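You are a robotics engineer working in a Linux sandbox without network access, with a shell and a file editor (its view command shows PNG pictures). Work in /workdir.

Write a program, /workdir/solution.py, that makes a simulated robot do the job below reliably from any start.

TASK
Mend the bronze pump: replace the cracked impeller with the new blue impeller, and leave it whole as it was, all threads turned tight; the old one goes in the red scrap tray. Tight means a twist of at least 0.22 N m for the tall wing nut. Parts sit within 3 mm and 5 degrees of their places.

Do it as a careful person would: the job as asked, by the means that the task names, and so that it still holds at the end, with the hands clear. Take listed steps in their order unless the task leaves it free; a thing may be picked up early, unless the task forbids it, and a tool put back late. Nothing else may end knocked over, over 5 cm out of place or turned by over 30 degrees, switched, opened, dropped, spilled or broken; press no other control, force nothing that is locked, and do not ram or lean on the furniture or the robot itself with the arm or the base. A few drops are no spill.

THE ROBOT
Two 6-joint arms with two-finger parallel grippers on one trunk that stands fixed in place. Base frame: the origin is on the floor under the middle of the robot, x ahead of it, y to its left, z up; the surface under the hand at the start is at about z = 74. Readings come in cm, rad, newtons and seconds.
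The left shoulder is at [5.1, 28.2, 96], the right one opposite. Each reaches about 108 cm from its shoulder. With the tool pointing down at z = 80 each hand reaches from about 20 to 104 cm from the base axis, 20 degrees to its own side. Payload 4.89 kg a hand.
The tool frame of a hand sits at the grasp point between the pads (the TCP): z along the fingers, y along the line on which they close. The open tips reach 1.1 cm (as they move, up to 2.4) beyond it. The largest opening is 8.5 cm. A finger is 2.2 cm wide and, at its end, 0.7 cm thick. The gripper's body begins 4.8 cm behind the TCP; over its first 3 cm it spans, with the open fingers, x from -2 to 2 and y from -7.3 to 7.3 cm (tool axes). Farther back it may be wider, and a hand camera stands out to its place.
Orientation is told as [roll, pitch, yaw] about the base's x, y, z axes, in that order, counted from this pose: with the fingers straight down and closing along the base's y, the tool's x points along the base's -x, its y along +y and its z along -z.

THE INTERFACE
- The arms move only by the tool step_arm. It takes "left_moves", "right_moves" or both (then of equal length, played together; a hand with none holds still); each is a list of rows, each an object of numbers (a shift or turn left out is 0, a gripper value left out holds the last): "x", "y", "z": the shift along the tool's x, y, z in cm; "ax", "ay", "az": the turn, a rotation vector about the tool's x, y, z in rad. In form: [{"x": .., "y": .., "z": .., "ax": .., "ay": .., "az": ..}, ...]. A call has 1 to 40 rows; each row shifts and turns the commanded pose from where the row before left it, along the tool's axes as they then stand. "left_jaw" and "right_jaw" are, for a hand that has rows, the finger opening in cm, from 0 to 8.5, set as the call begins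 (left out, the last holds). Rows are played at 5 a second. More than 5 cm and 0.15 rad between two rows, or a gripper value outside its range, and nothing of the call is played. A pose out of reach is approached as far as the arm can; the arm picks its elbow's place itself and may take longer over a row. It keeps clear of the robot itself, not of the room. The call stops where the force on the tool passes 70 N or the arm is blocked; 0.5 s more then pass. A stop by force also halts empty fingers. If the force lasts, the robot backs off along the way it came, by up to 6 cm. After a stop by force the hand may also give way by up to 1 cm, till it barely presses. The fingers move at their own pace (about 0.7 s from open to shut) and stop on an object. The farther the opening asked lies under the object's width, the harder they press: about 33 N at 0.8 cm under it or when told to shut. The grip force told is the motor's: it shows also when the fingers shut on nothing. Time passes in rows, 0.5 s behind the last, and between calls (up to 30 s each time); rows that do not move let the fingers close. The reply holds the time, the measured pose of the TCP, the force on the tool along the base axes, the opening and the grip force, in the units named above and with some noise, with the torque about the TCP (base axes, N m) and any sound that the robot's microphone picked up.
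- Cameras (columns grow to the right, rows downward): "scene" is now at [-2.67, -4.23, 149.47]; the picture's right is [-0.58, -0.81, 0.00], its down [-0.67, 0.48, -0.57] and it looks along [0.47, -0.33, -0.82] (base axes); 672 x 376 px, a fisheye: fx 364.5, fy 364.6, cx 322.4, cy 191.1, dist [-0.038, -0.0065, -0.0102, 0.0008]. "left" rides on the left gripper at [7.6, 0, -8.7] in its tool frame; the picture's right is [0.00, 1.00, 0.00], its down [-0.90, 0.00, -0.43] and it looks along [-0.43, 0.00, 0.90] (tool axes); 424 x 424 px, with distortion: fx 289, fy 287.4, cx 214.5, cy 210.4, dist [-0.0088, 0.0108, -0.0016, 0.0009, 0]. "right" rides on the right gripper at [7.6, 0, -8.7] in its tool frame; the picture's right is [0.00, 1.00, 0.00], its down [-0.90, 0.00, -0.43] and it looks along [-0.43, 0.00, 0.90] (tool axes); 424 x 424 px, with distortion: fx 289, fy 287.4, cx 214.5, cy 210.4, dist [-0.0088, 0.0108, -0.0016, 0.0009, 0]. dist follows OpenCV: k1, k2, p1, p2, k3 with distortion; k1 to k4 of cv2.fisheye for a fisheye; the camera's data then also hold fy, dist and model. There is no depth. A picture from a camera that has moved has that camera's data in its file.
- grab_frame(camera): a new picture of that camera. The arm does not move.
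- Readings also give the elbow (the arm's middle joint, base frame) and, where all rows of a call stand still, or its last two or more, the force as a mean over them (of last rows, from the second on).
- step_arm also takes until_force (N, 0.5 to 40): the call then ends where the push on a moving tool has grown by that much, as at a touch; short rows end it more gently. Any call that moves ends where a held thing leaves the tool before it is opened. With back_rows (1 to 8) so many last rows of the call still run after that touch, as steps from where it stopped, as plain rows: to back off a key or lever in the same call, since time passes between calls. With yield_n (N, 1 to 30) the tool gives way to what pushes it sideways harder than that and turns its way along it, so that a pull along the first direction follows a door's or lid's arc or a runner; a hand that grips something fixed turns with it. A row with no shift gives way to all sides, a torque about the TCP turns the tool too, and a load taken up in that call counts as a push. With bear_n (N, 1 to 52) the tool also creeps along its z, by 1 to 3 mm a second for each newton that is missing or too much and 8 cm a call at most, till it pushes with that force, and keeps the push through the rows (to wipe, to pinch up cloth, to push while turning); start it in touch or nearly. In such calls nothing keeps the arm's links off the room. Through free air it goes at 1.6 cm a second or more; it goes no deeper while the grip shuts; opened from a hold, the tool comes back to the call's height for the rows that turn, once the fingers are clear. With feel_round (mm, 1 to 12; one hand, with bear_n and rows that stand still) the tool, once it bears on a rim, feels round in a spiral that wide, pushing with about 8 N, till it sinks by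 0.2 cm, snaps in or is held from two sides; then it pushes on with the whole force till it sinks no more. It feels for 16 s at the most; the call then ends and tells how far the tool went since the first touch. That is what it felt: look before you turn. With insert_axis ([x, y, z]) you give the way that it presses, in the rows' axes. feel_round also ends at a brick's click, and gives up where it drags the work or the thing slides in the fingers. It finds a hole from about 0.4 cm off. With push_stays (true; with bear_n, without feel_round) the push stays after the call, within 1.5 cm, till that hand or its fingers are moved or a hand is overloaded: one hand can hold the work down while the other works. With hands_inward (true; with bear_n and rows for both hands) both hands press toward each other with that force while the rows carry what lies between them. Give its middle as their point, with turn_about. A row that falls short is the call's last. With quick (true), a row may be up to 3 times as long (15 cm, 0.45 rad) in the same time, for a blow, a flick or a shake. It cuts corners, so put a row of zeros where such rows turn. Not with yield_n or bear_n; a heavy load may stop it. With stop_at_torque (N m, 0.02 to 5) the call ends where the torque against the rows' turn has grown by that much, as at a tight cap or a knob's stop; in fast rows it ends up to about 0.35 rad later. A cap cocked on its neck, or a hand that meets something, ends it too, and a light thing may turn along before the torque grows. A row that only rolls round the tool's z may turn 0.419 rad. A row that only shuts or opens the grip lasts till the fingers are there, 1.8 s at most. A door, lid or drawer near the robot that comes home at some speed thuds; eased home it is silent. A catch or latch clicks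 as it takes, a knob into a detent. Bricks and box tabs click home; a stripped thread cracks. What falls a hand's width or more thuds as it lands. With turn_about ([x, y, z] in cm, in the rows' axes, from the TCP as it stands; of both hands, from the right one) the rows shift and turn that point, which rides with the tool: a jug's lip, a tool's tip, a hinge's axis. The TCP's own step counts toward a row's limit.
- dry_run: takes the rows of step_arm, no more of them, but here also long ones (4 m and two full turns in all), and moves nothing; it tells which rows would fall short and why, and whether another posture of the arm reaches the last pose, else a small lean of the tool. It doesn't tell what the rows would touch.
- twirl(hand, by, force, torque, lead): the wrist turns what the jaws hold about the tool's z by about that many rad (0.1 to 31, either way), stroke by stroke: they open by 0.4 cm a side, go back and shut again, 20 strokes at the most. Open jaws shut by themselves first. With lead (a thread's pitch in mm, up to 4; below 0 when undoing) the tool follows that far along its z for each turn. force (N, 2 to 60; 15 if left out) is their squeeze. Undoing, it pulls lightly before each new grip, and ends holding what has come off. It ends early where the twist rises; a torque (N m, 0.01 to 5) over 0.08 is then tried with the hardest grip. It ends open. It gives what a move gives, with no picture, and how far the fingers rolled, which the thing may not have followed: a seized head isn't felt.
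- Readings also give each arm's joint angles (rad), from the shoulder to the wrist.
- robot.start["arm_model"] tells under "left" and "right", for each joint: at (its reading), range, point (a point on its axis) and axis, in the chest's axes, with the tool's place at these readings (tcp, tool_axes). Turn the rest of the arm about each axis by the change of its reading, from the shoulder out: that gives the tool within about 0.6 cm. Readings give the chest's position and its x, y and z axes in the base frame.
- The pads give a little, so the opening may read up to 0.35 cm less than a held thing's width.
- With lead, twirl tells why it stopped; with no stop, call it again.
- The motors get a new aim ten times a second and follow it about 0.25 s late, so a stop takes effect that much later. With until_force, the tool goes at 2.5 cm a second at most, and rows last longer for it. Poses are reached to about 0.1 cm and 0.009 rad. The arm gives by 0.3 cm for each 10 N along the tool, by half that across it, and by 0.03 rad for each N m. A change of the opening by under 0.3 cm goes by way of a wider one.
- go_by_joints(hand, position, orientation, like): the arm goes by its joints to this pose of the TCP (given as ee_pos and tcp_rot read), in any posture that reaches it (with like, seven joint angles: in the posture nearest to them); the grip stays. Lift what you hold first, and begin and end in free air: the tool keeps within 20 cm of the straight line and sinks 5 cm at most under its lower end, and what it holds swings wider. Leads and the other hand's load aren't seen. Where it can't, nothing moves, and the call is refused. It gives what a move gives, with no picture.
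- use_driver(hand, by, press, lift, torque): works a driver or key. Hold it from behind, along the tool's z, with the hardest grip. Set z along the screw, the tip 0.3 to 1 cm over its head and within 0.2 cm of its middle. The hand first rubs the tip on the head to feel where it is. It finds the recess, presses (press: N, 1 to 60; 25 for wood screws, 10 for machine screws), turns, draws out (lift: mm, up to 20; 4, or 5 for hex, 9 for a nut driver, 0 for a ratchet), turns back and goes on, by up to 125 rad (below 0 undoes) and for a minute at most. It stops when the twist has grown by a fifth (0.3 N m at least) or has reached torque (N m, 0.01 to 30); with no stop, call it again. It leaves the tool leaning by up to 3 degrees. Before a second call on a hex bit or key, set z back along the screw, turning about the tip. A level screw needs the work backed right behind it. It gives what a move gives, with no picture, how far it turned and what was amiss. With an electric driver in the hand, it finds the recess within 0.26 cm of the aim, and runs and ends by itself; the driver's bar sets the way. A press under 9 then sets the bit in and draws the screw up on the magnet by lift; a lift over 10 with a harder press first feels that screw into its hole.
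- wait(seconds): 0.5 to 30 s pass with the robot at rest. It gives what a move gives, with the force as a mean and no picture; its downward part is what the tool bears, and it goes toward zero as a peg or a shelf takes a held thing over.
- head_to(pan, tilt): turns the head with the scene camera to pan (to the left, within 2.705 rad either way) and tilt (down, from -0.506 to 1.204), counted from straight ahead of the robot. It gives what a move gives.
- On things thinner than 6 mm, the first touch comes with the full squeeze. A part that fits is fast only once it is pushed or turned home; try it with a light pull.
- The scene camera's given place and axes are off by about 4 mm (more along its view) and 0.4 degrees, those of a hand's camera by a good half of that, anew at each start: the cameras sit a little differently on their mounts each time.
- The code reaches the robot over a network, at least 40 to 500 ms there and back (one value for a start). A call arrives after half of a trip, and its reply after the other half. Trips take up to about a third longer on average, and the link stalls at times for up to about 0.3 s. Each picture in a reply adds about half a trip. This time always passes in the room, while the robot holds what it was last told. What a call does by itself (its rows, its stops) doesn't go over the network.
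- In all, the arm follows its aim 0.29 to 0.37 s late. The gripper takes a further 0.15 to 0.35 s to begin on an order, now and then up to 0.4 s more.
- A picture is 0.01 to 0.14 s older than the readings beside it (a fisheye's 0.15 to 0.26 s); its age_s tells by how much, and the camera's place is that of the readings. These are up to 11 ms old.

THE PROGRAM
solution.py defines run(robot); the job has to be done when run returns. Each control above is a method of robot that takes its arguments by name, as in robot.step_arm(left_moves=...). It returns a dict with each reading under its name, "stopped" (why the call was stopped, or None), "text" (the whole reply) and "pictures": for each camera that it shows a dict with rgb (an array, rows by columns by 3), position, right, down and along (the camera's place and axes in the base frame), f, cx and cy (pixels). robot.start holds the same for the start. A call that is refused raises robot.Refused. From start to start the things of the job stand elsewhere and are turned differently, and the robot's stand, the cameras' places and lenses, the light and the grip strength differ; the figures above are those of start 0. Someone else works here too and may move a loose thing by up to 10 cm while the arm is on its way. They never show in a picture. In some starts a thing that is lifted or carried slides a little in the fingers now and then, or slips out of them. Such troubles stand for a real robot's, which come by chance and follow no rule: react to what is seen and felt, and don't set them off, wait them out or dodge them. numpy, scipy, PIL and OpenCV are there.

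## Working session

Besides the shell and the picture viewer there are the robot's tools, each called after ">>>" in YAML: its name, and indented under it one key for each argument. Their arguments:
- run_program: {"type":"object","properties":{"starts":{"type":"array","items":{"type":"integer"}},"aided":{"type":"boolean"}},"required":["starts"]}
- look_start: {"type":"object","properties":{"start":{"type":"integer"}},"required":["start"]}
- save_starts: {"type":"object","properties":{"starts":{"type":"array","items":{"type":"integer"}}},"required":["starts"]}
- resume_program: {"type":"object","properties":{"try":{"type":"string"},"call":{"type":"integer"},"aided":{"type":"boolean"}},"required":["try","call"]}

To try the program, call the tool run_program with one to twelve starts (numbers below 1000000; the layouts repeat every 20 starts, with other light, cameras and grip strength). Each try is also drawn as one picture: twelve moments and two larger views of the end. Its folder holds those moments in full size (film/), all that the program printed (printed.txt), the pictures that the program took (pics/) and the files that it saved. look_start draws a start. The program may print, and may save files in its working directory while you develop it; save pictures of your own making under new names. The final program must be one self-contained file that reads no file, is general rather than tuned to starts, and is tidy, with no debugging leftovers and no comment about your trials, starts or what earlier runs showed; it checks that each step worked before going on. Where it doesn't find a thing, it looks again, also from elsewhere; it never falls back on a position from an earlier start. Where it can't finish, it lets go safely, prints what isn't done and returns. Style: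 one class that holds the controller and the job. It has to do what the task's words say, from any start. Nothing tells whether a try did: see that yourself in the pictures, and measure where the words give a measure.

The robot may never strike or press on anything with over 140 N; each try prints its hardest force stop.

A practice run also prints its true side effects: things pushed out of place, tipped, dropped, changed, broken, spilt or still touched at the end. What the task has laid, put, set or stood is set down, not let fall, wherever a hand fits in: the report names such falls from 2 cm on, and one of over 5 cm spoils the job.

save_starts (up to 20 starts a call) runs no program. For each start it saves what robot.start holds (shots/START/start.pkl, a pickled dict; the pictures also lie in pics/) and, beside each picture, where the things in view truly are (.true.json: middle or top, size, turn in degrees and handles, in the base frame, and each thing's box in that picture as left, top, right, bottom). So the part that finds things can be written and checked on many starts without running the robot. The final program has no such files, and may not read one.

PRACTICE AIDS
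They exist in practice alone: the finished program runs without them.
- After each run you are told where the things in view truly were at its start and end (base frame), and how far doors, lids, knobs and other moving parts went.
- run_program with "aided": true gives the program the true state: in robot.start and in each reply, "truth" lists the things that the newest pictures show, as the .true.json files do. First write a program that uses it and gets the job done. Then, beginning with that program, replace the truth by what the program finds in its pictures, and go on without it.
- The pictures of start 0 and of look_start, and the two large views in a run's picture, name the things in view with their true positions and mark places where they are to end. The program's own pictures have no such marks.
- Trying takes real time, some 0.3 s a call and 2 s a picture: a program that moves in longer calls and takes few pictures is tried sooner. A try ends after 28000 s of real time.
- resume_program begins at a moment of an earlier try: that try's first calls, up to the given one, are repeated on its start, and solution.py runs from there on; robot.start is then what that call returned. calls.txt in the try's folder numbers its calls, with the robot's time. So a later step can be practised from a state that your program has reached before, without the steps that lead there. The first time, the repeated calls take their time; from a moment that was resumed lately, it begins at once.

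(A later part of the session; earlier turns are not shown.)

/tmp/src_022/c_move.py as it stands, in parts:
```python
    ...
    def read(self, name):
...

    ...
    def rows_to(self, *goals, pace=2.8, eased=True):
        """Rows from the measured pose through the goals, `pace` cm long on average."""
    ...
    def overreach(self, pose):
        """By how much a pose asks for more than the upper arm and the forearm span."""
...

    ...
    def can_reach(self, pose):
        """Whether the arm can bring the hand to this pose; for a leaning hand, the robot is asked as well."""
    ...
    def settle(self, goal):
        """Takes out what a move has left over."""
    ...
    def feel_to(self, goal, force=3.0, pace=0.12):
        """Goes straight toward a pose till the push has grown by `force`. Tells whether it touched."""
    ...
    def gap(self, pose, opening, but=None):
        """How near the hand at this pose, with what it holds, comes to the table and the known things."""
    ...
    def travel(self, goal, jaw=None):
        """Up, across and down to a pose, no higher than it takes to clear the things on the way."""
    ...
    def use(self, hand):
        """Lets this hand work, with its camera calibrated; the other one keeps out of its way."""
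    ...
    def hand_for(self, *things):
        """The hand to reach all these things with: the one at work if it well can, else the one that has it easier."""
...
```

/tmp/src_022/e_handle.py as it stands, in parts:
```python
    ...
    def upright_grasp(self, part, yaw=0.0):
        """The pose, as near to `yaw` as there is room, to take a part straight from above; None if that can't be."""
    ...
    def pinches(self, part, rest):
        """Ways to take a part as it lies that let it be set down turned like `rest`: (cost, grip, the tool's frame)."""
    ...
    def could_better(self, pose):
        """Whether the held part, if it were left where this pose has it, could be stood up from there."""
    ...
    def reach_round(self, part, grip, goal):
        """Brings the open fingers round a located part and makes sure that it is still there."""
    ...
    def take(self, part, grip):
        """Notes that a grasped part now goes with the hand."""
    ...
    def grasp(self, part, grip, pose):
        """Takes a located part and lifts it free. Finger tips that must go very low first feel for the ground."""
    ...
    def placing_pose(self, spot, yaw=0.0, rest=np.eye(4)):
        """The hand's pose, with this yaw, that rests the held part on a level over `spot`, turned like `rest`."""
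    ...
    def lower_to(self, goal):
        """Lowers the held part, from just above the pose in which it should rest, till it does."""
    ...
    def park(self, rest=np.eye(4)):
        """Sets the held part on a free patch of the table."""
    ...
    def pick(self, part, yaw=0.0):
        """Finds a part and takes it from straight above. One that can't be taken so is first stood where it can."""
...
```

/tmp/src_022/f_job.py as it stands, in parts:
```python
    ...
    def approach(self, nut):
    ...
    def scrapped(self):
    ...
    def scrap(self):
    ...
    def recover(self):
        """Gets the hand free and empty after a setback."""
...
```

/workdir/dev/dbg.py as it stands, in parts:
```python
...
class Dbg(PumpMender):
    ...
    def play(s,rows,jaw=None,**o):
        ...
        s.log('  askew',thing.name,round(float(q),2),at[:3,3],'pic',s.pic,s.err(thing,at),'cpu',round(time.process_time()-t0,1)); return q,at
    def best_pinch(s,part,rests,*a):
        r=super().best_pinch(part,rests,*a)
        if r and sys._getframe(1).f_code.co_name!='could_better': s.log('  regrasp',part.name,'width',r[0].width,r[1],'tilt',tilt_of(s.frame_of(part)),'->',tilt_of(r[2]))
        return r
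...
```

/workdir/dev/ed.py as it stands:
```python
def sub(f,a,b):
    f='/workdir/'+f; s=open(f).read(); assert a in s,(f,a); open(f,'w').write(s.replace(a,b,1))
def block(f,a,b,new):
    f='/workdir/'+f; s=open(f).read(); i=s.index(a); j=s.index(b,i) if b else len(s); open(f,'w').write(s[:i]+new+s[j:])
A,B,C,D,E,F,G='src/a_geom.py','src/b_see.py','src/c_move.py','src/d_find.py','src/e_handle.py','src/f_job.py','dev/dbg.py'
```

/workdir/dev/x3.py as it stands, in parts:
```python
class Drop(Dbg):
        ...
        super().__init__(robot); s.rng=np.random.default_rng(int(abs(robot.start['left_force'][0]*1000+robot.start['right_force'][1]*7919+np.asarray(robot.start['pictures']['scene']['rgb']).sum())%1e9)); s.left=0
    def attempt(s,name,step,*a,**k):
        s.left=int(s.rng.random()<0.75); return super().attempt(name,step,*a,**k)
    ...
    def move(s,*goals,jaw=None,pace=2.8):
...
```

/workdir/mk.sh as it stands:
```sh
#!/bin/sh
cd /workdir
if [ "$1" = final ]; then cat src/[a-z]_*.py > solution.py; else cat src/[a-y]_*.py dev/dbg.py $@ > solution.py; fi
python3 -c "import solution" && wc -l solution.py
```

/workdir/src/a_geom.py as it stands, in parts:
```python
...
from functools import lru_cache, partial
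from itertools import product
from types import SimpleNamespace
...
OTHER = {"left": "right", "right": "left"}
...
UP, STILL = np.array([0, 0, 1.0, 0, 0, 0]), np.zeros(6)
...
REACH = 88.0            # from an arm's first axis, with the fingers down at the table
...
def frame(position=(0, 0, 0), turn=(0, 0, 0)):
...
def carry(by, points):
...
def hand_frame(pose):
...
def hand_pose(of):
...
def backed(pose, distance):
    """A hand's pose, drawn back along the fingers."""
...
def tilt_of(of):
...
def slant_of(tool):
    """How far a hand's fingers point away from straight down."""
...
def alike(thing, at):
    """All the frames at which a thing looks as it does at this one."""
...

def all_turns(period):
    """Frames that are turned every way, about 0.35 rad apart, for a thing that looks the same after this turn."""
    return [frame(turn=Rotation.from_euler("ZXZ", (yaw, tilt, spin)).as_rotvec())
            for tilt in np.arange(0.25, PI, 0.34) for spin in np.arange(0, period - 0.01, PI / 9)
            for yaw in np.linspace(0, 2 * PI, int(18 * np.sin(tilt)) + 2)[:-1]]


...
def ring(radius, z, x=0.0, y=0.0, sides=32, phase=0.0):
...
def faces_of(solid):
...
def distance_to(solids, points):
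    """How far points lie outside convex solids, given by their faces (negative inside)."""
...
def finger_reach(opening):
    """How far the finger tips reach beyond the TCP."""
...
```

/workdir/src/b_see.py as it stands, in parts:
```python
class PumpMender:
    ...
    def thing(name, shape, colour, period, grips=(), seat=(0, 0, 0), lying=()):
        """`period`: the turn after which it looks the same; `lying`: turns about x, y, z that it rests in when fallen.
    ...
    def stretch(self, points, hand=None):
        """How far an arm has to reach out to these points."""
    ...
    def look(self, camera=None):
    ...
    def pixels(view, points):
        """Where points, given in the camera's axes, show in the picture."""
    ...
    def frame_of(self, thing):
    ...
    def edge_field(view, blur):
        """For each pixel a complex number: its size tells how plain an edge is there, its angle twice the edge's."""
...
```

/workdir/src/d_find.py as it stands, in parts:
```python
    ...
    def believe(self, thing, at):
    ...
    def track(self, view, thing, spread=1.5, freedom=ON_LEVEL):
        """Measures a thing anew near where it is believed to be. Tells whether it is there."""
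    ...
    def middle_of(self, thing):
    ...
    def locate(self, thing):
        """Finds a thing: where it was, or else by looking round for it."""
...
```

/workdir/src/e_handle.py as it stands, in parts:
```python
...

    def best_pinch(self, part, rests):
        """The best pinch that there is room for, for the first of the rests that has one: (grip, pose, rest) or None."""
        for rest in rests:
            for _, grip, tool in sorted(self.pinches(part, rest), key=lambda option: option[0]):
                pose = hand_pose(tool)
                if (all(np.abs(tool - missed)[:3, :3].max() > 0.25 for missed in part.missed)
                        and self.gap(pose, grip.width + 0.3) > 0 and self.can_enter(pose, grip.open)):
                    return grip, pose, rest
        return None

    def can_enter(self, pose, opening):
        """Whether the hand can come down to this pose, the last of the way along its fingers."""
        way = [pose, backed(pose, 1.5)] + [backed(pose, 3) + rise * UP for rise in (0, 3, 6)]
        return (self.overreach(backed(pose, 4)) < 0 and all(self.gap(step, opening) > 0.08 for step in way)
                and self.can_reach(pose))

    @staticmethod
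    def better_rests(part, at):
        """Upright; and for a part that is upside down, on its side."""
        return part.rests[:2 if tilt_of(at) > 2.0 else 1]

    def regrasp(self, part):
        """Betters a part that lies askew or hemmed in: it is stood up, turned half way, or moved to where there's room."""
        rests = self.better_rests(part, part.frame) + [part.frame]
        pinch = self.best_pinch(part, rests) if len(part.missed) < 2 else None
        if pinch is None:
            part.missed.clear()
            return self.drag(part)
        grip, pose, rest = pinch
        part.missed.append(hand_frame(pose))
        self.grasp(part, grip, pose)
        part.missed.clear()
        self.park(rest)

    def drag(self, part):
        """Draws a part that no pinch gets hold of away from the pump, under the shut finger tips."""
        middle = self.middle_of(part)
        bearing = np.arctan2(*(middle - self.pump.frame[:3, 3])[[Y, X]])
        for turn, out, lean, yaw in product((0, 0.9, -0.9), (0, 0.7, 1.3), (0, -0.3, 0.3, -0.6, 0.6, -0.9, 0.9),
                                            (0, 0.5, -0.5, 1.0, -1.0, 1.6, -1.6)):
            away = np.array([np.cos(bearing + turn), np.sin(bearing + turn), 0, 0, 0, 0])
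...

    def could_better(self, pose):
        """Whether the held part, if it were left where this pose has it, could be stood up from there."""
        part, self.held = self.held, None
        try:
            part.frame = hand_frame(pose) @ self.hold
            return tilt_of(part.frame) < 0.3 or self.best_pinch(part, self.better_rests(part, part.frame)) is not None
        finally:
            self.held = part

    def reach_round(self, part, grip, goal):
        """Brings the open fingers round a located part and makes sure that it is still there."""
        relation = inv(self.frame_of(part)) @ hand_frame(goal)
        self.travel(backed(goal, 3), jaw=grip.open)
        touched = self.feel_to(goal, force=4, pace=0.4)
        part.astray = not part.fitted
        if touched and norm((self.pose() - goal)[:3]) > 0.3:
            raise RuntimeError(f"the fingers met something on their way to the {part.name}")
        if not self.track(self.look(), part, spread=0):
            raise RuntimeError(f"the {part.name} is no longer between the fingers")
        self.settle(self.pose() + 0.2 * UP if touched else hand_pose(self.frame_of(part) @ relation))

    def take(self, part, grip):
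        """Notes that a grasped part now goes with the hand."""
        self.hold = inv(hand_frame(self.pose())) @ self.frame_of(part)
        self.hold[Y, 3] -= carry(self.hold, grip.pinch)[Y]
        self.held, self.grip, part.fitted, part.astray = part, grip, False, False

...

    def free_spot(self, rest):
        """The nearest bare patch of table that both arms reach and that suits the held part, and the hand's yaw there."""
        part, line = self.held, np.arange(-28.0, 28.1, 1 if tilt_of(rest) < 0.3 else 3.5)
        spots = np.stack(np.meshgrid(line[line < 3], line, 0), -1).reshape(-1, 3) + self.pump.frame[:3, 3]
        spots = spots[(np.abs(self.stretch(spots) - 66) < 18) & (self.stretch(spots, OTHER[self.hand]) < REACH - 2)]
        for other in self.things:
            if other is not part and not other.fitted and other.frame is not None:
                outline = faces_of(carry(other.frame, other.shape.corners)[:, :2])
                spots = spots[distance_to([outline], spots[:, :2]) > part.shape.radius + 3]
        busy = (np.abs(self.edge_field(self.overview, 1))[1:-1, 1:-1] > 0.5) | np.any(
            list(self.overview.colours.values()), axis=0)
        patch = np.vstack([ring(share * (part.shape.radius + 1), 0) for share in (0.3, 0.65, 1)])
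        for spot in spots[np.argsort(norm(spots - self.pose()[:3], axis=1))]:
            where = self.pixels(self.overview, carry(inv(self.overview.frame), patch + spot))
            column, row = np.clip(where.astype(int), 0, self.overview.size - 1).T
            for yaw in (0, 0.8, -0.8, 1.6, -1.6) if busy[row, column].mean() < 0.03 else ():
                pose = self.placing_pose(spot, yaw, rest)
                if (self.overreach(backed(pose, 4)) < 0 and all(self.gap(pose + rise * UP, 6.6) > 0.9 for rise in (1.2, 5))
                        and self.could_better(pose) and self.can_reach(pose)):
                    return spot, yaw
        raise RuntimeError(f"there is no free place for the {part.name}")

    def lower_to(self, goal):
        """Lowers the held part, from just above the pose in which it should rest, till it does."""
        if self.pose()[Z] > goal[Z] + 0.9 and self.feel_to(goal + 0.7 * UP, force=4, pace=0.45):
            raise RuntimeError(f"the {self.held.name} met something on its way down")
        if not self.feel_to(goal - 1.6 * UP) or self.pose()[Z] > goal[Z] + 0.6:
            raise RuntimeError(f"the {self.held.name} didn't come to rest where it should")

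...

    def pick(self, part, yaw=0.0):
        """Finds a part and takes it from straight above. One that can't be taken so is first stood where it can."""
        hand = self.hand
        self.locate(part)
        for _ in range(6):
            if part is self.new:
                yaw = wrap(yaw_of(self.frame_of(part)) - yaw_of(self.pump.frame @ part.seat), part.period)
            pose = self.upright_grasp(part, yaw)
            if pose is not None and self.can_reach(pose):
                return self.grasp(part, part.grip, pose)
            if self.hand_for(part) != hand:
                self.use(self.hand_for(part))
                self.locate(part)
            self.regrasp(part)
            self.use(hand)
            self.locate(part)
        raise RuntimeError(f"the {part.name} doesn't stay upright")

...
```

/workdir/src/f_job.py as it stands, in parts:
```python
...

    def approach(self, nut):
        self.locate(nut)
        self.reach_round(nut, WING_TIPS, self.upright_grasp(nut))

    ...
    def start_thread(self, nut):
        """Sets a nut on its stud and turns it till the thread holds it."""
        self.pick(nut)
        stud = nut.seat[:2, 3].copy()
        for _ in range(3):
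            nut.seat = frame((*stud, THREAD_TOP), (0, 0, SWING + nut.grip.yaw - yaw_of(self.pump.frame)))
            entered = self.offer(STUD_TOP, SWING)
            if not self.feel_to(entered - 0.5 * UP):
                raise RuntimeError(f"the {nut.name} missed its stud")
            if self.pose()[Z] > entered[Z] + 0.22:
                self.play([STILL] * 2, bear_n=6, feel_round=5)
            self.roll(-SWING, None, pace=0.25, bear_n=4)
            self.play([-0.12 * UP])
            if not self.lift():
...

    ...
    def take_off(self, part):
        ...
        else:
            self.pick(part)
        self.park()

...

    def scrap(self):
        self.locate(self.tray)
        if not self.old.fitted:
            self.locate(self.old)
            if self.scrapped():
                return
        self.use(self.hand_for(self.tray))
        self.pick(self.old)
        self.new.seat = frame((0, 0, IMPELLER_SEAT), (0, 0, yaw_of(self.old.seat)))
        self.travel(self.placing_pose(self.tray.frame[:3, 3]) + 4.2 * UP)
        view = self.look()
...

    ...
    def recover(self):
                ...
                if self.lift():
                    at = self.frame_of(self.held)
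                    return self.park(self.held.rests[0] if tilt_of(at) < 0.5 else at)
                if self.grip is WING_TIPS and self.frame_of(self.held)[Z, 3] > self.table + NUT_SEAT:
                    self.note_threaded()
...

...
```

```bash
cd /workdir && cp -r src /tmp/src_023pre && python3 - <<'EOF'
exec(open('dev/ed.py').read())
# 1 reach_round
block(E,'    def reach_round(','    def take(','''    def reach_round(self, part, grip, goal):
        """Brings the open fingers round a located part and makes sure that it is still there."""
        at = self.frame_of(part)
        self.travel(backed(goal, 3), jaw=grip.open)
        touched = self.feel_to(goal, force=4, pace=0.4)
        part.astray = not part.fitted
        if touched and norm((self.pose() - goal)[:3]) > 0.3:
            raise RuntimeError(f"the fingers met something on their way to the {part.name}")
        if not self.track(self.look(), part, spread=0):
            raise RuntimeError(f"the {part.name} is no longer between the fingers")
        if max(tilt_of(at), slant_of(hand_frame(goal))) > 0.2:
            self.believe(part, at)      # a single view from a slant measures worse than those that found it
        goal = hand_pose(self.frame_of(part) @ inv(at) @ hand_frame(goal))
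        self.settle(self.pose() + 0.2 * UP if touched else goal)

''')
# 2 can_enter, 5 regrasp, 3 drag
block(E,'    def best_pinch(','    def could_better(','''    def best_pinch(self, part, rests):
        """The best pinch with room, for the first of the rests that has one: (grip, pose, rest), or None."""
        for rest in rests:
            for _, grip, tool in sorted(self.pinches(part, rest), key=lambda option: option[0]):
                pose = hand_pose(tool)
                if (all(np.abs(tool - missed)[:3, :3].max() > 0.25 for missed in part.missed)
                        and self.gap(pose, grip.width + 0.3) > 0 and self.can_enter(part, pose, grip.open)):
                    return grip, pose, rest
        return None

    def can_enter(self, part, pose, opening):
        """Whether the hand can come down to this pose at a part, the last of the way along its fingers."""
        way = [pose, backed(pose, 1.5)] + [backed(pose, 3) + rise * UP for rise in (0, 3, 6)]
        return (self.overreach(backed(pose, 4)) < 0 and all(self.gap(step, opening) > 0.08 for step in way)
                and all(self.gap(pose + np.r_[aside, 0, 0, 0], opening, part) > 0 for aside in ring(0.2, 0, sides=4))
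                and self.can_reach(pose))

    @staticmethod
    def better_rests(part, at):
        """Upright; and for a part that is upside down, on its side."""
        return part.rests[:2 if tilt_of(at) > 2.0 else 1]

    def next_pinch(self, part):
        """The pinch that stands a part up, or turns it half way, or else only moves it; None if there is none left."""
        rests = self.better_rests(part, part.frame) + [nearest_rest(part, part.frame), part.frame]
        return self.best_pinch(part, rests) if len(part.missed) < 2 else None

    def regrasp(self, part):
        """Betters the lie of a part that is askew or hemmed in."""
        pinch = self.next_pinch(part)
        if pinch is None:
            part.missed.clear()
            return self.drag(part)
        grip, pose, rest = pinch
        part.missed.append(hand_frame(pose))
        self.grasp(part, grip, pose)
        part.missed.clear()
        self.park(rest)

    def drag(self, part):
        """Draws a part that no pinch gets hold of away from the pump, under the shut finger tips."""
        middle = self.middle_of(part)
        bearing = np.arctan2(*(middle - self.pump.frame[:3, 3])[[Y, X]])
        for turn, out, lean, yaw in product((0, 0.9, -0.9), (0, 0.7, 1.3), (0, -0.3, 0.3, -0.6, 0.6, -0.9, 0.9),
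                                            (0, 0.5, -0.5, 1.0, -1.0, 1.6, -1.6)):
            away = np.array([np.cos(bearing + turn), np.sin(bearing + turn), 0, 0, 0, 0])
            pose = backed(np.r_[middle, 0, lean, yaw] + out * away, finger_reach(0))
            while self.gap(pose, 0) < 0.15 and pose[Z] < middle[Z] + 5:
                pose += 0.15 * UP
            low = pose - 0.45 * UP
            if (self.gap(low, 0) < 0 and all(self.gap(low + way * away, 0, part) > 0 for way in (0, 1.5, 3, 4.5))
                    and self.can_enter(part, pose, 0) and self.overreach(backed(pose + 4.5 * away, 4)) < 0):
                self.travel(backed(pose, 3), jaw=0)
                part.astray = True
                if self.feel_to(pose, force=2, pace=0.3) or self.feel_to(pose - UP, force=2, pace=0.06):
                    rows = self.rows_to(self.pose() + 4.5 * away, pace=0.3, eased=False)
                    self.play([STILL] * 3 + rows, bear_n=6, insert_axis=(-hand_frame(pose)[Z, :3]).tolist())
                    self.move(self.pose() + 0.5 * UP)
                return self.move(backed(self.pose(), 4))
        raise RuntimeError(f"the fingers can't get at the {part.name}")

''')
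sub(A,'def all_turns(','''def nearest_rest(thing, at):
    """Of the ways in which a thing rests on a level, the one that is most like its lie at this frame."""
    return max(thing.rests, key=lambda rest: max(turned[Z, :3] @ at[Z, :3] for turned in alike(thing, rest)))


def all_turns(''')
block(E,'    def free_spot(','    def lower_to(','''    def free_spots(self, rest):
        """Bare patches of table that both arms reach and that suit the held part, nearest first: (spot, hand's yaw)."""
        part, line = self.held, np.arange(-28.0, 28.1, 1 if tilt_of(rest) < 0.3 else 3.5)
        spots = np.stack(np.meshgrid(line[line < 3], line, 0), -1).reshape(-1, 3) + self.pump.frame[:3, 3]
        spots = spots[(np.abs(self.stretch(spots) - 66) < 18) & (self.stretch(spots, OTHER[self.hand]) < REACH - 2)]
        for other in self.things:
            if other is not part and not other.fitted and other.frame is not None:
                outline = faces_of(carry(other.frame, other.shape.corners)[:, :2])
                spots = spots[distance_to([outline], spots[:, :2]) > part.shape.radius + 3]
        busy = np.abs(self.edge_field(self.overview, 1))[1:-1, 1:-1] > 0.5
        busy |= np.any(list(self.overview.colours.values()), axis=0)
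        patch = np.vstack([ring(share * (part.shape.radius + 1), 0) for share in (0.3, 0.65, 1)])
        for spot in spots[np.argsort(norm(spots - self.pose()[:3], axis=1))]:
            where = self.pixels(self.overview, carry(inv(self.overview.frame), patch + spot))
            column, row = np.clip(where.astype(int), 0, self.overview.size - 1).T
            for yaw in (0, 0.8, -0.8, 1.6, -1.6) if busy[row, column].mean() < 0.03 else ():
                pose = self.placing_pose(spot, yaw, rest)
                if (self.overreach(backed(pose, 4)) < 0
                        and all(self.gap(pose + rise * UP, 6.6) > 0.9 for rise in (1.2, 5))):
                    yield spot, yaw

    def free_spot(self, rest):
        """A free place and yaw for the held part; if that can be, one from which it can be stood up."""
        for choosy in (True, False):
            for spot, yaw in islice(self.free_spots(rest), 40):
                pose = self.placing_pose(spot, yaw, rest)
                if (not choosy or self.could_better(pose)) and self.can_reach(pose):
                    return spot, yaw
        raise RuntimeError(f"there is no free place for the {self.held.name}")

''')
sub(A,'import product','import islice, product')
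block(E,'    def pick(','        for _ in range(6):','''    def pick(self, part, bound_for, yaw=0.0):
        """Finds a part and takes it from straight above, with a hand that reaches the thing it is bound for.

        A part that can't be taken so is first stood where it can.
        """
        hand = self.hand_for(bound_for)
        self.use(hand)
        self.locate(part)
''')
sub(F,'''    def approach(self, nut):
''','''    def approach(self, nut):
        self.use(self.hand_for(self.pump))
''')
sub(F,'self.pick(nut)','self.pick(nut, self.pump)')
sub(F,'''            self.pick(part)
        self.park()''','''            self.pick(part, self.pump)
        self.park()''')
sub(F,'''        self.pick(part)
        part.seat''','''        self.pick(part, self.pump)
        part.seat''')
sub(F,'''    def scrap(self):
        self.locate(self.tray)
        if not self.old.fitted:
            self.locate(self.old)
            if self.scrapped():
                return
        self.use(self.hand_for(self.tray))
        self.pick(self.old)
''','''    def scrap(self):
        """Sets the old impeller in the tray. If it has fallen in, it's set down anew where the fingers get at it."""
        self.use(self.hand_for(self.tray))
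        self.locate(self.tray)
        if not self.old.fitted:
            self.locate(self.old)
            if self.scrapped() and self.upright_grasp(self.old) is None and self.next_pinch(self.old) is None:
                return
        self.pick(self.old, self.tray)
''')
sub(F,'''                    at = self.frame_of(self.held)
                    return self.park(self.held.rests[0] if tilt_of(at) < 0.5 else at)
''','''                    return self.park(nearest_rest(self.held, self.frame_of(self.held)))
''')
block(F,'    def attempt(',None,'''    def attempt(self, name, step, patience=10):
        """Does a step, again after each setback. Tells whether it was done; either way the hand ends empty."""
        while patience > 0:
            try:
                step()
                return True
            except self.setbacks as setback:
                print(f"While trying to {name}: {setback}")
                patience -= 4 if isinstance(setback, LookupError) else 1
            for _ in range(2 if self.hand else 0):
                try:
                    self.recover()
                    break
                except self.setbacks as setback:
                    print(f"While freeing the hand: {setback}")
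        return False
''')
EOF
grep -n "can_enter\|free_spot\|\.pick(" src/*.py dev/*.py | head -30; ./mk.sh dev/x3.py
```

```text
src/e_handle.py:39:                        and self.gap(pose, grip.width + 0.3) > 0 and self.can_enter(part, pose, grip.open)):
src/e_handle.py:43:    def can_enter(self, part, pose, opening):
src/e_handle.py:84:                    and self.can_enter(part, pose, 0) and self.overreach(backed(pose + 4.5 * away, 4)) < 0):
src/e_handle.py:177:    def free_spots(self, rest):
src/e_handle.py:198:    def free_spot(self, rest):
src/e_handle.py:201:            for spot, yaw in islice(self.free_spots(rest), 40):
src/e_handle.py:216:        spot, yaw = self.free_spot(rest)
src/f_job.py:59:        self.pick(nut, self.pump)
src/f_job.py:88:            self.pick(part, self.pump)
src/f_job.py:103:        self.pick(self.old, self.tray)
src/f_job.py:132:        self.pick(part, self.pump)
1494 solution.py
```

>>> run_program:
  starts: [9,12,1,7,10,16]
  aided: true

```text
start 9: the program ran to its end; ended at 1094 s after 430 calls; force stops 0; side effects: none; picture: runs/023_start9/film.png
truly, at the start (base frame, cm): blue impeller middle [51.0, -6.6, 75.8], turned 136.0 degrees; brass cover middle [71.7, 4.0, 81.5], turned -90.0 degrees; tall wing nut middle [71.7, 8.6, 82.5], turned -90.0 degrees; tall wing nut middle [71.7, -0.6, 82.5], turned -90.0 degrees; red scrap tray top [76.0, -14.6, 74.4], turned 34.0 degrees; bronze pump body middle [71.7, 4.0, 78.0], turned -90.0 degrees; red scrap tray middle [76.0, -14.6, 75.6], turned 34.0 degrees; blue towel middle [72.7, -42.8, 75.5], its own corners [[74.5, -36.0, 74.2], [77.7, -43.8, 74.1], [71.1, -51.6, 74.1], [60.4, -45.2, 74.1]], 27% lying open
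truly, at the end (base frame, cm): blue impeller middle [51.0, -6.6, 75.8], turned 136.0 degrees; brass cover middle [71.7, 4.0, 81.5], turned -90.0 degrees; tall wing nut middle [65.5, 16.9, 75.4], turned -90.0 degrees; tall wing nut middle [61.0, -6.4, 74.6], turned -90.0 degrees; red scrap tray top [76.0, -14.6, 74.4], turned 34.0 degrees
While trying to take off the first wing nut: the first wing nut was let fall for practice
While trying to take off the second wing nut: the second wing nut was let fall for practice
While trying to take off the second wing nut: the second wing nut is no longer between the fingers
While trying to take off the second wing nut: the second wing nut is no longer between the fingers
While trying to take off the second wing nut: the second wing nut is no longer between the fingers
While trying to take off the second wing nut: the second wing nut is no longer between the fingers
While trying to take off the second wing nut: the second wing nut is no longer between the fingers
While trying to take off the second wing nut: the second wing nut is no longer between the fingers
While trying to take off the second wing nut: the second wing nut is no longer between the fingers
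While trying to take off the second wing nut: the second wing nut is no longer between the fingers
While trying to take off the second wing nut: the second wing nut is no longer between the fingers
Not done: take off the second wing nut; take off the cover; put the old impeller in the scrap tray; fit the new impeller; put the cover back; screw on the first wing nut; screw on the second wing nut; tighten the first wing nut; tighten the second wing nut
t 1093.8 calls 430 cpu 214

start 12: the program ran to its end; ended at 899 s after 368 calls; force stops 0; side effects: none; picture: runs/023_start12/film.png
truly, at the start (base frame, cm): blue impeller middle [44.9, 4.9, 75.8], turned 139.0 degrees; brass cover middle [61.7, 9.0, 81.5], turned -90.0 degrees; tall wing nut middle [61.7, 13.6, 82.5], turned -90.0 degrees; tall wing nut middle [61.7, 4.4, 82.5], turned -90.0 degrees; red scrap tray top [66.2, -11.0, 74.4], turned 43.0 degrees; red scrap tray middle [66.2, -11.0, 75.6], turned 43.0 degrees; blue towel middle [62.7, -37.8, 75.5], its own corners [[64.5, -31.0, 74.2], [67.7, -38.8, 74.1], [61.1, -46.6, 74.1], [50.4, -40.2, 74.1]], 27% lying open; bronze pump body middle [61.7, 9.0, 78.0], turned -90.0 degrees; leaflet middle [88.4, 4.4, 87.3], turned -86.0 degrees
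truly, at the end (base frame, cm): blue impeller middle [44.6, 4.7, 75.8], turned 137.0 degrees; brass cover middle [16.7, 12.0, 5.5], turned -20.0 degrees; tall wing nut middle [52.6, 26.0, 75.4], turned 90.0 degrees; tall wing nut middle [52.5, -6.0, 75.4], turned 90.0 degrees; cracked impeller middle [61.7, 9.0, 80.0], turned -90.0 degrees; red scrap tray top [66.2, -11.0, 74.4], turned 43.0 degrees
While trying to take off the first wing nut: the first wing nut was let fall for practice
While trying to take off the second wing nut: the second wing nut was let fall for practice
While trying to take off the cover: the cover was let fall for practice
While trying to take off the cover: the fingers met something on their way to the cover
While trying to take off the cover: the fingers met something on their way to the cover
While trying to take off the cover: the fingers met something on their way to the cover
While trying to take off the cover: the hand didn't get to [21.  18.1 95.2  0.   0.  -0.6]: it fell short
While trying to take off the cover: the hand didn't get to [21.  18.1 95.2  0.   0.  -0.6]: it fell short
While trying to take off the cover: the hand didn't get to [21.  18.1 95.2  0.   0.  -0.6]: it fell short
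While trying to take off the cover: the hand didn't get to [21.  18.1 95.2  0.   0.  -0.6]: it fell short
While trying to take off the cover: the hand didn't get to [21.  18.1 95.2  0.   0.  -0.6]: it fell short
While trying to take off the cover: the hand didn't get to [21.  18.1 95.2  0.   0.  -0.6]: it fell short
Not done: take off the cover; put the old impeller in the scrap tray; fit the new impeller; put the cover back; screw on the first wing nut; screw on the second wing nut; tighten the first wing nut; tighten the second wing nut
t 899.3 calls 368 cpu 122

start 1: the program ran to its end; ended at 1098 s after 417 calls; force stops 0; side effects: ip cover is still touched; picture: runs/023_start1/film.png
truly, at the start (base frame, cm): blue impeller middle [50.9, -7.5, 75.8], turned -139.0 degrees; brass cover middle [61.7, 14.0, 81.5], turned -90.0 degrees; tall wing nut middle [61.7, 18.6, 82.5], turned -90.0 degrees; tall wing nut middle [61.7, 9.4, 82.5], turned -90.0 degrees; red scrap tray top [62.7, -13.5, 74.4], turned -90.0 degrees; red scrap tray middle [62.7, -13.5, 75.6], turned -90.0 degrees; blue towel middle [62.7, -32.8, 75.5], its own corners [[64.5, -26.0, 74.2], [67.7, -33.8, 74.1], [61.1, -41.6, 74.1], [50.4, -35.2, 74.1]], 27% lying open; bronze pump body middle [61.7, 14.0, 78.0], turned -90.0 degrees; leaflet middle [91.7, 2.6, 87.3], turned -91.0 degrees
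truly, at the end (base frame, cm): blue impeller middle [50.9, -7.5, 75.8], turned -139.0 degrees; brass cover middle [13.3, 13.1, 7.2], turned -147.0 degrees; tall wing nut middle [56.7, 26.9, 75.4], turned -89.0 degrees; tall wing nut middle [55.6, 1.1, 75.4], turned 90.0 degrees; cracked impeller middle [61.7, 14.0, 80.0], turned -90.0 degrees; red scrap tray top [62.7, -13.5, 74.4], turned -90.0 degrees
While trying to take off the second wing nut: the second wing nut was let fall for practice
While trying to take off the cover: the cover was let fall for practice
While trying to take off the cover: the cover doesn't stay upright
While trying to take off the cover: the hand didn't get to [19.6 36.9 95.3  0.   0.  -0.6]: it fell short
While trying to take off the cover: the hand didn't get to [19.6 36.9 95.3  0.   0.  -0.6]: it fell short
While trying to take off the cover: the hand didn't get to [19.6 36.9 95.3  0.   0.  -0.6]: it fell short
While trying to take off the cover: the hand didn't get to [19.6 36.9 95.3  0.   0.  -0.6]: it fell short
While trying to take off the cover: the hand didn't get to [19.6 36.9 95.3  0.   0.  -0.6]: it fell short
While trying to take off the cover: the hand didn't get to [19.6 36.9 95.3  0.   0.  -0.6]: it fell short
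While trying to take off the cover: the hand didn't get to [19.6 36.9 95.3  0.   0.  -0.6]: it fell short
While trying to take off the cover: the hand didn't get to [19.6 36.9 95.3  0.   0.  -0.6]: it fell short
Not done: take off the cover; put the old impeller in the scrap tray; fit the new impeller; put the cover back; screw on the first wing nut; screw on the second wing nut; tighten the first wing nut; tighten the second wing nut
t 1097.7 calls 417 cpu 160

start 7: the program ran to its end; ended at 1407 s after 519 calls; force stops 0; side effects: none; picture: runs/023_start7/film.png
truly, at the start (base frame, cm): blue impeller middle [55.0, -4.4, 75.8], turned 84.0 degrees; brass cover middle [66.7, 4.0, 81.5], turned -90.0 degrees; tall wing nut middle [66.7, 8.6, 82.5], turned -90.0 degrees; red scrap tray top [67.7, -23.5, 74.4], turned -90.0 degrees; red scrap tray middle [67.7, -23.5, 75.6], turned -90.0 degrees; blue towel middle [67.7, -42.8, 75.5], its own corners [[69.5, -36.0, 74.2], [72.7, -43.8, 74.1], [66.1, -51.6, 74.1], [55.4, -45.2, 74.1]], 27% lying open; bronze pump body middle [66.7, 4.0, 78.0], turned -90.0 degrees; leaflet middle [85.8, 12.5, 87.3], turned -91.0 degrees
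truly, at the end (base frame, cm): brass cover middle [66.7, 4.1, 81.5], turned -90.0 degrees; tall wing nut middle [66.7, 8.6, 82.5], turned -27.0 degrees; tall wing nut middle [66.7, -0.6, 82.5], turned 150.0 degrees; cracked impeller middle [67.8, -23.5, 76.2], turned -91.0 degrees; red scrap tray top [67.7, -23.5, 74.4], turned -90.0 degrees
While trying to take off the second wing nut: the second wing nut was let fall for practice
While trying to take off the cover: the cover was let fall for practice
While trying to put the old impeller in the scrap tray: the old impeller was let fall for practice
While trying to fit the new impeller: the new impeller was let fall for practice
While trying to put the cover back: the cover slipped out of the fingers
While trying to screw on the second wing nut: the second wing nut was let fall for practice
While trying to screw on the second wing nut: the second wing nut slipped out of the fingers
While trying to screw on the second wing nut: the second wing nut is no longer between the fingers
The first wing nut holds a twist of 0.39 N m.
The second wing nut holds a twist of 0.38 N m.
The pump is mended.
t 1406.6 calls 519 cpu 218

start 10: the program ran to its end; ended at 477 s after 153 calls; force stops 0; side effects: none; picture: runs/023_start10/film.png
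truly, at the start (base frame, cm): blue impeller middle [66.5, -1.2, 75.8], turned -44.0 degrees; brass cover middle [66.7, 14.0, 81.5], turned -90.0 degrees; tall wing nut middle [66.7, 18.6, 82.5], turned -90.0 degrees; tall wing nut middle [66.7, 9.4, 82.5], turned -90.0 degrees; red scrap tray top [67.7, -13.5, 74.4], turned -90.0 degrees; red scrap tray middle [67.7, -13.5, 75.6], turned -90.0 degrees; bronze pump body middle [66.7, 14.0, 78.0], turned -90.0 degrees; blue towel middle [67.7, -32.8, 75.5], its own corners [[69.5, -26.0, 74.2], [72.7, -33.8, 74.1], [66.1, -41.6, 74.1], [55.4, -35.2, 74.1]], 27% lying open; leaflet middle [95.5, 24.2, 87.3], turned -91.0 degrees
truly, at the end (base frame, cm): brass cover middle [66.7, 14.0, 81.5], turned -90.0 degrees; tall wing nut middle [60.9, 14.8, 75.9], turned 117.0 degrees; bronze pump body middle [66.7, 14.0, 78.0], turned -90.0 degrees
rying to take off the first wing nut: the first wing nut was let fall for practice
While trying to take off the first wing nut: the hand didn't get to [27.1 28.4 83.1  0.   0.  -0.6]: it fell short
While trying to take off the first wing nut: the hand didn't get to [54.5 22.1 95.2  0.   0.  -0.6]: it fell short
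While trying to take off the first wing nut: the hand didn't get to [54.5 22.1 95.2  0.   0.  -0.6]: it fell short
While trying to take off the first wing nut: the hand didn't get to [54.5 22.1 95.2  0.   0.  -0.6]: it fell short
While trying to take off the first wing nut: the hand didn't get to [54.5 22.1 95.2  0.   0.  -0.6]: it fell short
While trying to take off the first wing nut: the hand didn't get to [54.5 22.1 95.2  0.   0.  -0.6]: it fell short
While trying to take off the first wing nut: the hand didn't get to [54.5 22.1 95.2  0.   0.  -0.6]: it fell short
While trying to take off the first wing nut: the hand didn't get to [54.5 22.1 95.2  0.   0.  -0.6]: it fell short
While trying to take off the first wing nut: the hand didn't get to [54.5 22.1 95.2  0.   0.  -0.6]: it fell short
Not done: take off the first wing nut; take off the second wing nut; take off the cover; put the old impeller in the scrap tray; fit the new impeller; put the cover back; screw on the first wing nut; screw on the second wing nut; tighten the first wing nut; tighten the second wing nut
While trying to take the hand clear: the hand didn't get to [ 37. -40. 138.   0.   0.   0.]: it fell short
While trying to take the hand clear: the hand didn't get to [ 37. -40. 138.   0.   0.   0.]: it fell short
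While trying to take the hand clear: the hand didn't get to [ 37. -40. 138.   0.   0.   0.]: it fell short
While trying to take the hand clear: the hand didn't get to [ 37. -40. 138.   0.   0.   0.]: it fell short
While trying to take the hand clear: the hand didn't get to [ 37. -40. 138.   0.   0.   0.]: it fell short
While trying to take the hand clear: the hand didn't get to [ 37. -40. 138.   0.   0.   0.]: it fell short
While trying to take the hand clear: the hand didn't get to [ 37. -40. 138.   0.   0.   0.]: it fell short
While trying to take the hand clear: the hand didn't get to [ 37. -40. 138.   0.   0.   0.]: it fell short
While trying to take the hand clear: the hand didn't get to [ 37. -40. 138.   0.   0.   0.]: it fell short
While trying to take the hand clear: the hand didn't get to [ 37. -40. 138.   0.   0.   0.]: it fell short
t 477.3 calls 153 cpu 145

start 16: the program ran to its end; ended at 1209 s after 489 calls; force stops 0; side effects: none; picture: runs/023_start16/film.png
truly, at the start (base frame, cm): blue impeller middle [57.8, 15.2, 75.8], turned 128.0 degrees; brass cover middle [71.7, 4.0, 81.5], turned -90.0 degrees; tall wing nut middle [71.7, 8.6, 82.5], turned -90.0 degrees; tall wing nut middle [71.7, -0.6, 82.5], turned -90.0 degrees; red scrap tray top [63.1, -17.0, 74.4], turned -30.0 degrees; blue towel middle [72.7, -42.8, 75.5], its own corners [[74.5, -36.0, 74.2], [77.8, -43.8, 74.1], [71.1, -51.6, 74.1], [60.5, -45.2, 74.1]], 27% lying open; red scrap tray middle [63.1, -17.0, 75.6], turned -30.0 degrees; bronze pump body middle [71.7, 4.0, 78.0], turned -90.0 degrees
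truly, at the end (base frame, cm): blue impeller middle [71.7, 4.0, 80.0], turned 149.0 degrees; brass cover middle [71.7, 4.0, 81.5], turned -90.0 degrees; tall wing nut middle [71.7, 8.6, 82.5], turned -30.0 degrees; tall wing nut middle [71.7, -0.6, 82.5], turned -31.0 degrees; cracked impeller middle [63.4, -16.9, 76.2], turned -90.0 degrees; red scrap tray top [63.1, -17.0, 74.4], turned -30.0 degrees
While trying to take off the first wing nut: the first wing nut was let fall for practice
While trying to take off the cover: the cover was let fall for practice
While trying to put the old impeller in the scrap tray: the old impeller was let fall for practice
While trying to fit the new impeller: the new impeller was let fall for practice
While trying to screw on the first wing nut: the first wing nut was let fall for practice
While trying to screw on the second wing nut: the second wing nut was let fall for practice
The first wing nut holds a twist of 0.39 N m.
The second wing nut holds a twist of 0.38 N m.
The pump is mended.
t 1209.4 calls 489 cpu 130
```

```bash
cd /workdir; cat dev/ev.sh dev/lg.sh; for s in 12 1; do echo "#### $s"; dev/ev.sh 023_start$s | sed -n '/take off the cover/,$p' | cut -c1-210 | head -70; done
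```

```text
#!/bin/sh
# ev.sh RUN from to : events only
awk -v a=${2:-0} -v b=${3:-9999} '$1>=a && $1<=b' runs/$1/log.txt | grep 'askew\|> drag\|DROP\|search\|regrasp\|!!!\|=====' | awk '/DROP|slipped/{f=1} f' | sed -e 's/, /,/g' -e 's/  */ /g' -e 's/ pic [0-9]*//' -e 's/ cpu.*//' -e 's/wing nut/nut/' | cut -c1-${4:-150}
#!/bin/sh
# lg.sh dir from to
awk -v a=$2 -v b=$3 '$1>=a && $1<=b' runs/$1/log.txt | grep -v -e '> lift_off' -e '> locate' -e '> reach_round' -e '> inspect' -e '< inspect True' | sed -e 's/, /,/g' -e 's/  */ /g' -e 's/ g [-0-9.]*//' -e "s/'until_force'/uf/" -e 's/ true .*//' -e 's/ None//' -e 's/stopped in row/SR/' -e 's/ ([a-z]* hand): / /' -e 's/; the commanded.*//' -e "s/'stop_at_torque'/tq/" -e 's/the force on the tool changed by as much as was asked/touch/' | cut -c1-${4:-190}
#### 12
 217 534.6 ===== take off the cover
 226 548.9 DROP cover [55.407,12.212,83.318]
 227 550.1 !!!!! the cover was let fall for practice
 233 561.5 search cover 0.51 [46.544,11.255,73.998] err [0.04,0.06,-0.0] yaw 3.1 tilt 0.0/180 true [46.5,11.2,74.9] -48.0
 237 569.6 search cover 0.53 [47.004,11.348,73.998] err [0.5,0.15,-0.0] yaw 2.8 tilt 0.0/180 true [46.5,11.2,74.9] -48.0
 239 575.3 !!!!! the fingers met something on their way to the cover
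 245 587.5 search cover 0.6 [46.931,11.291,73.998] err [0.43,0.09,-0.0] yaw 3.1 tilt 0.0/180 true [46.5,11.2,74.9] -48.0
 249 595.5 search cover 0.54 [46.986,11.342,73.998] err [0.49,0.14,-0.0] yaw 2.8 tilt 0.0/180 true [46.5,11.2,74.9] -48.0
 251 601.4 !!!!! the fingers met something on their way to the cover
 257 613.8 search cover 0.6 [46.939,11.292,73.998] err [0.44,0.09,-0.0] yaw 3.0 tilt 0.0/180 true [46.5,11.2,74.9] -48.0
 261 621.3 search cover 0.53 [46.95,11.346,73.998] err [0.45,0.15,-0.0] yaw 2.8 tilt 0.0/180 true [46.5,11.2,74.9] -48.0
 261 621.3 askew cover 0.74 [46.479,11.335,75.752] err [-0.02,0.14,-0.05] yaw -0.5 tilt 179.8/180 true [46.5,11.2,74.9] -48.0
 261 621.3 > drag cover
 271 652.6 search cover 0.56 [42.482,11.954,73.998] err [0.28,0.05,-0.0] yaw 3.3 tilt 0.0/180 true [42.2,11.9,74.9] -48.0
 275 660.9 search cover 0.54 [42.675,11.961,73.998] err [0.47,0.06,-0.0] yaw 3.2 tilt 0.0/180 true [42.2,11.9,74.9] -48.0
 277 666.6 !!!!! the fingers met something on their way to the cover
 283 678.5 search cover 0.61 [42.639,11.911,73.998] err [0.44,0.01,-0.0] yaw 3.1 tilt 0.0/180 true [42.2,11.9,74.9] -48.0
 287 686.1 search cover 0.53 [42.652,11.955,73.998] err [0.45,0.06,-0.0] yaw 2.8 tilt 0.0/180 true [42.2,11.9,74.9] -48.0
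 287 686.1 askew cover 0.79 [42.189,11.937,75.727] err [-0.0,0.03,-0.07] yaw -0.8 tilt 179.4/180 true [42.2,11.9,74.9] -48.0
 287 686.1 > drag cover
 297 715.5 search cover 0.58 [38.045,12.666,73.998] err [0.24,0.07,-0.0] yaw 3.3 tilt 0.0/180 true [37.8,12.6,74.9] -48.0
 301 723.2 search cover 0.5 [38.225,12.67,73.998] err [0.43,0.07,-0.0] yaw 3.6 tilt 0.0/180 true [37.8,12.6,74.9] -48.0
 301 723.2 askew cover 0.74 [37.74,12.648,75.759] err [-0.06,0.05,-0.04] yaw 0.1 tilt 179.9/180 true [37.8,12.6,74.9] -48.0
 301 723.2 > drag cover
 311 752.1 search cover 0.58 [34.808,13.376,73.998] err [0.31,0.08,-0.0] yaw 3.0 tilt 0.0/180 true [34.5,13.3,74.9] -49.0
 315 759.7 search cover 0.52 [34.969,13.358,73.998] err [0.47,0.06,-0.0] yaw 2.9 tilt 0.0/180 true [34.5,13.3,74.9] -49.0
 315 759.7 askew cover 0.74 [34.482,13.354,75.744] err [-0.02,0.05,-0.06] yaw -0.3 tilt 180.0/180 true [34.5,13.3,74.9] -49.0
 315 759.7 > drag cover
 325 787.6 search cover 0.59 [30.485,14.111,73.998] err [0.28,0.11,-0.0] yaw 3.1 tilt 0.0/180 true [30.2,14.0,74.9] -49.0
 329 795.0 search cover 0.51 [30.669,14.121,73.998] err [0.47,0.12,-0.0] yaw 3.0 tilt 0.0/180 true [30.2,14.0,74.9] -49.0
 329 795.0 askew cover 0.74 [30.184,14.112,75.771] err [-0.02,0.11,-0.03] yaw -0.2 tilt 179.7/180 true [30.2,14.0,74.9] -49.0
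 329 795.0 > drag cover
 339 824.8 search cover 0.58 [26.099,14.789,73.998] err [0.3,0.09,-0.0] yaw 2.9 tilt 0.0/180 true [25.8,14.7,74.9] -49.0
 343 833.0 search cover 0.48 [26.268,14.804,73.998] err [0.47,0.1,-0.0] yaw 2.6 tilt 0.0/180 true [25.8,14.7,74.9] -49.0
 343 833.0 askew cover 0.74 [25.81,14.799,75.742] err [0.01,0.1,-0.06] yaw -0.2 tilt 179.8/180 true [25.8,14.7,74.9] -49.0
 343 833.0 > drag cover
 350 859.0 !!!!! the hand didn't get to [21. 18.1 95.2 0. 0. -0.6]: it fell short
 353 864.8 !!!!! the hand didn't get to [21. 18.1 95.2 0. 0. -0.6]: it fell short
 356 870.4 !!!!! the hand didn't get to [21. 18.1 95.2 0. 0. -0.6]: it fell short
 359 875.9 !!!!! the hand didn't get to [21. 18.1 95.2 0. 0. -0.6]: it fell short
 362 881.8 !!!!! the hand didn't get to [21. 18.1 95.2 0. 0. -0.6]: it fell short
 365 887.6 !!!!! the hand didn't get to [21. 18.1 95.2 0. 0. -0.6]: it fell short
 367 892.1 ===== take the hand clear
#### 1
 156 457.7 ===== take off the cover
 164 470.8 DROP cover [57.897,14.001,83.131]
 165 472.2 !!!!! the cover was let fall for practice
 171 483.7 search cover 0.55 [56.927,13.796,80.681] err [0.03,-0.1,0.18] yaw -0.3 tilt 0.0/7 true [56.9,13.9,81.4] -90.0
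 175 491.7 search cover 0.59 [56.934,13.829,80.681] err [0.03,-0.07,0.18] yaw -0.2 tilt 0.0/7 true [56.9,13.9,81.4] -90.0
 175 491.7 askew cover 0.61 [56.943,13.838,81.004] err [0.16,-0.06,-1.29] yaw -0.1 tilt 172.2/7 true [56.9,13.9,81.4] -90.0
 175 491.7 > drag cover
 184 524.1 search cover 0.49 [49.935,14.302,74.081] err [-0.06,0.4,0.08] yaw -2.8 tilt 0.0/180 true [50.0,13.9,74.9] -79.0
 188 532.8 search cover 0.44 [50.442,13.824,74.081] err [0.44,-0.08,0.08] yaw -0.9 tilt 0.0/180 true [50.0,13.9,74.9] -79.0
 188 532.8 askew cover 0.76 [49.997,13.799,75.792] err [-0.0,-0.1,-0.01] yaw -0.6 tilt 179.8/180 true [50.0,13.9,74.9] -79.0
 188 532.8 > drag cover
 198 564.8 search cover 0.57 [47.625,13.714,74.081] err [0.43,-0.19,0.08] yaw 1.4 tilt 0.0/180 true [47.2,13.9,74.9] -80.0
 202 572.8 search cover 0.43 [47.483,14.365,74.081] err [0.28,0.47,0.08] yaw -1.9 tilt 0.0/180 true [47.2,13.9,74.9] -80.0
 202 572.8 askew cover 0.76 [47.264,13.812,75.801] err [0.06,-0.09,0.0] yaw -0.1 tilt 180.0/180 true [47.2,13.9,74.9] -80.0
 202 572.8 > drag cover
 212 604.9 search cover 0.55 [43.104,13.707,74.081] err [0.3,-0.19,0.08] yaw 1.6 tilt 0.0/180 true [42.8,13.9,74.9] -80.0
 216 612.6 search cover 0.42 [43.081,14.271,74.081] err [0.28,0.37,0.08] yaw -0.2 tilt 0.0/180 true [42.8,13.9,74.9] -80.0
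 216 612.6 askew cover 0.77 [42.821,13.797,75.806] err [0.02,-0.1,0.01] yaw 0.2 tilt 179.9/180 true [42.8,13.9,74.9] -80.0
 216 612.6 > drag cover
 226 642.1 search cover 0.53 [38.764,13.626,74.081] err [0.36,-0.17,0.08] yaw 1.6 tilt 0.0/180 true [38.4,13.8,74.9] -81.0
 230 650.0 search cover 0.42 [38.997,13.678,74.081] err [0.6,-0.12,0.08] yaw 0.8 tilt 0.0/180 true [38.4,13.8,74.9] -81.0
 230 650.0 askew cover 0.77 [38.453,13.686,75.874] err [0.04,-0.12,0.07] yaw 0.3 tilt 179.3/180 true [38.4,13.8,74.9] -81.0
 230 650.0 > drag cover
 240 679.2 search cover 0.55 [34.28,13.784,74.081] err [0.28,-0.02,0.08] yaw -0.4 tilt 0.0/180 true [34.0,13.8,74.9] -78.0
 244 686.6 search cover 0.38 [34.209,14.062,74.081] err [0.21,0.26,0.08] yaw 0.9 tilt 0.0/180 true [34.0,13.8,74.9] -78.0
 244 686.6 askew cover 0.77 [33.979,13.725,75.817] err [-0.03,-0.08,0.02] yaw -0.3 tilt 179.7/180 true [34.0,13.8,74.9] -78.0
 244 686.6 > drag cover
 254 715.5 search cover 0.55 [31.96,13.582,74.081] err [0.36,-0.12,0.08] yaw 1.4 tilt 0.0/180 true [31.6,13.7,74.9] -80.0
 258 722.4 search cover 0.4 [32.005,13.676,74.081] err [0.4,-0.02,0.08] yaw -0.5 tilt 0.0/180 true [31.6,13.7,74.9] -80.0
 258 722.4 askew cover 0.77 [31.569,13.654,75.871] err [-0.04,-0.05,0.07] yaw 0.2 tilt 179.6/180 true [31.6,13.7,74.9] -80.0
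 258 722.4 !!!!! the cover doesn't stay upright
 262 736.0 > drag cover
 272 757.5 search cover 0.56 [29.169,13.565,74.081] err [0.37,-0.13,0.08] yaw 0.3 tilt 0.0/180 true [28.8,13.7,74.9] -81.0
 276 764.5 search cover 0.38 [29.021,13.934,74.081] err [0.22,0.23,0.08] yaw -0.7 tilt 0.0/180 true [28.8,13.7,74.9] -81.0
 276 764.5 askew cover 0.77 [28.82,13.584,75.846] err [0.02,-0.12,0.05] yaw -0.4 tilt 179.7/180 true [28.8,13.7,74.9] -81.0
 276 764.5 > drag cover
 286 792.8 search cover 0.52 [24.775,13.633,74.081] err [0.38,0.03,0.08] yaw -0.7 tilt 0.0/180 true [24.4,13.6,74.9] -81.0
 290 799.7 search cover 0.38 [25.001,13.507,74.081] err [0.6,-0.09,0.08] yaw -0.4 tilt 0.0/180 true [24.4,13.6,74.9] -81.0
 290 799.7 askew cover 0.75 [24.444,13.544,75.849] err [0.04,-0.06,0.05] yaw -0.5 tilt 179.6/180 true [24.4,13.6,74.9] -81.0
 290 799.7 > drag cover
 300 830.1 search cover 0.0 None
 304 842.6 search cover 0.0 None
 308 850.2 search cover 0.0 None
 309 852.8 !!!!! the hand didn't get to [19.6 36.9 95.3 0. 0. -0.6]: it fell short
 315 863.9 search cover 0.0 None
 319 876.3 search cover 0.0 None
 323 884.0 search cover 0.0 None
 324 886.6 !!!!! the hand didn't get to [19.6 36.9 95.3 0. 0. -0.6]: it fell short
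 330 897.7 search cover 0.0 None
 334 910.2 search cover 0.0 None
 338 917.8 search cover 0.0 None
 339 920.4 !!!!! the hand didn't get to [19.6 36.9 95.3 0. 0. -0.6]: it fell short
 345 931.3 search cover 0.0 None
 349 943.7 search cover 0.0 None
 353 951.4 search cover 0.0 None
 354 953.9 !!!!! the hand didn't get to [19.6 36.9 95.3 0. 0. -0.6]: it fell short
 360 964.8 search cover 0.0 None
 364 977.3 search cover 0.0 None
 368 984.9 search cover 0.0 None
 369 987.5 !!!!! the hand didn't get to [19.6 36.9 95.3 0. 0. -0.6]: it fell short
 375 998.4 search cover 0.0 None
 379 1010.9 search cover 0.0 None
 383 1018.6 search cover 0.0 None
 384 1021.2 !!!!! the hand didn't get to [19.6 36.9 95.3 0. 0. -0.6]: it fell short
 390 1032.1 search cover 0.0 None
 394 1044.5 search cover 0.0 None
 398 1052.2 search cover 0.0 None
 399 1054.7 !!!!! the hand didn't get to [19.6 36.9 95.3 0. 0. -0.6]: it fell short
 405 1065.8 search cover 0.0 None
 409 1078.3 search cover 0.0 None
```

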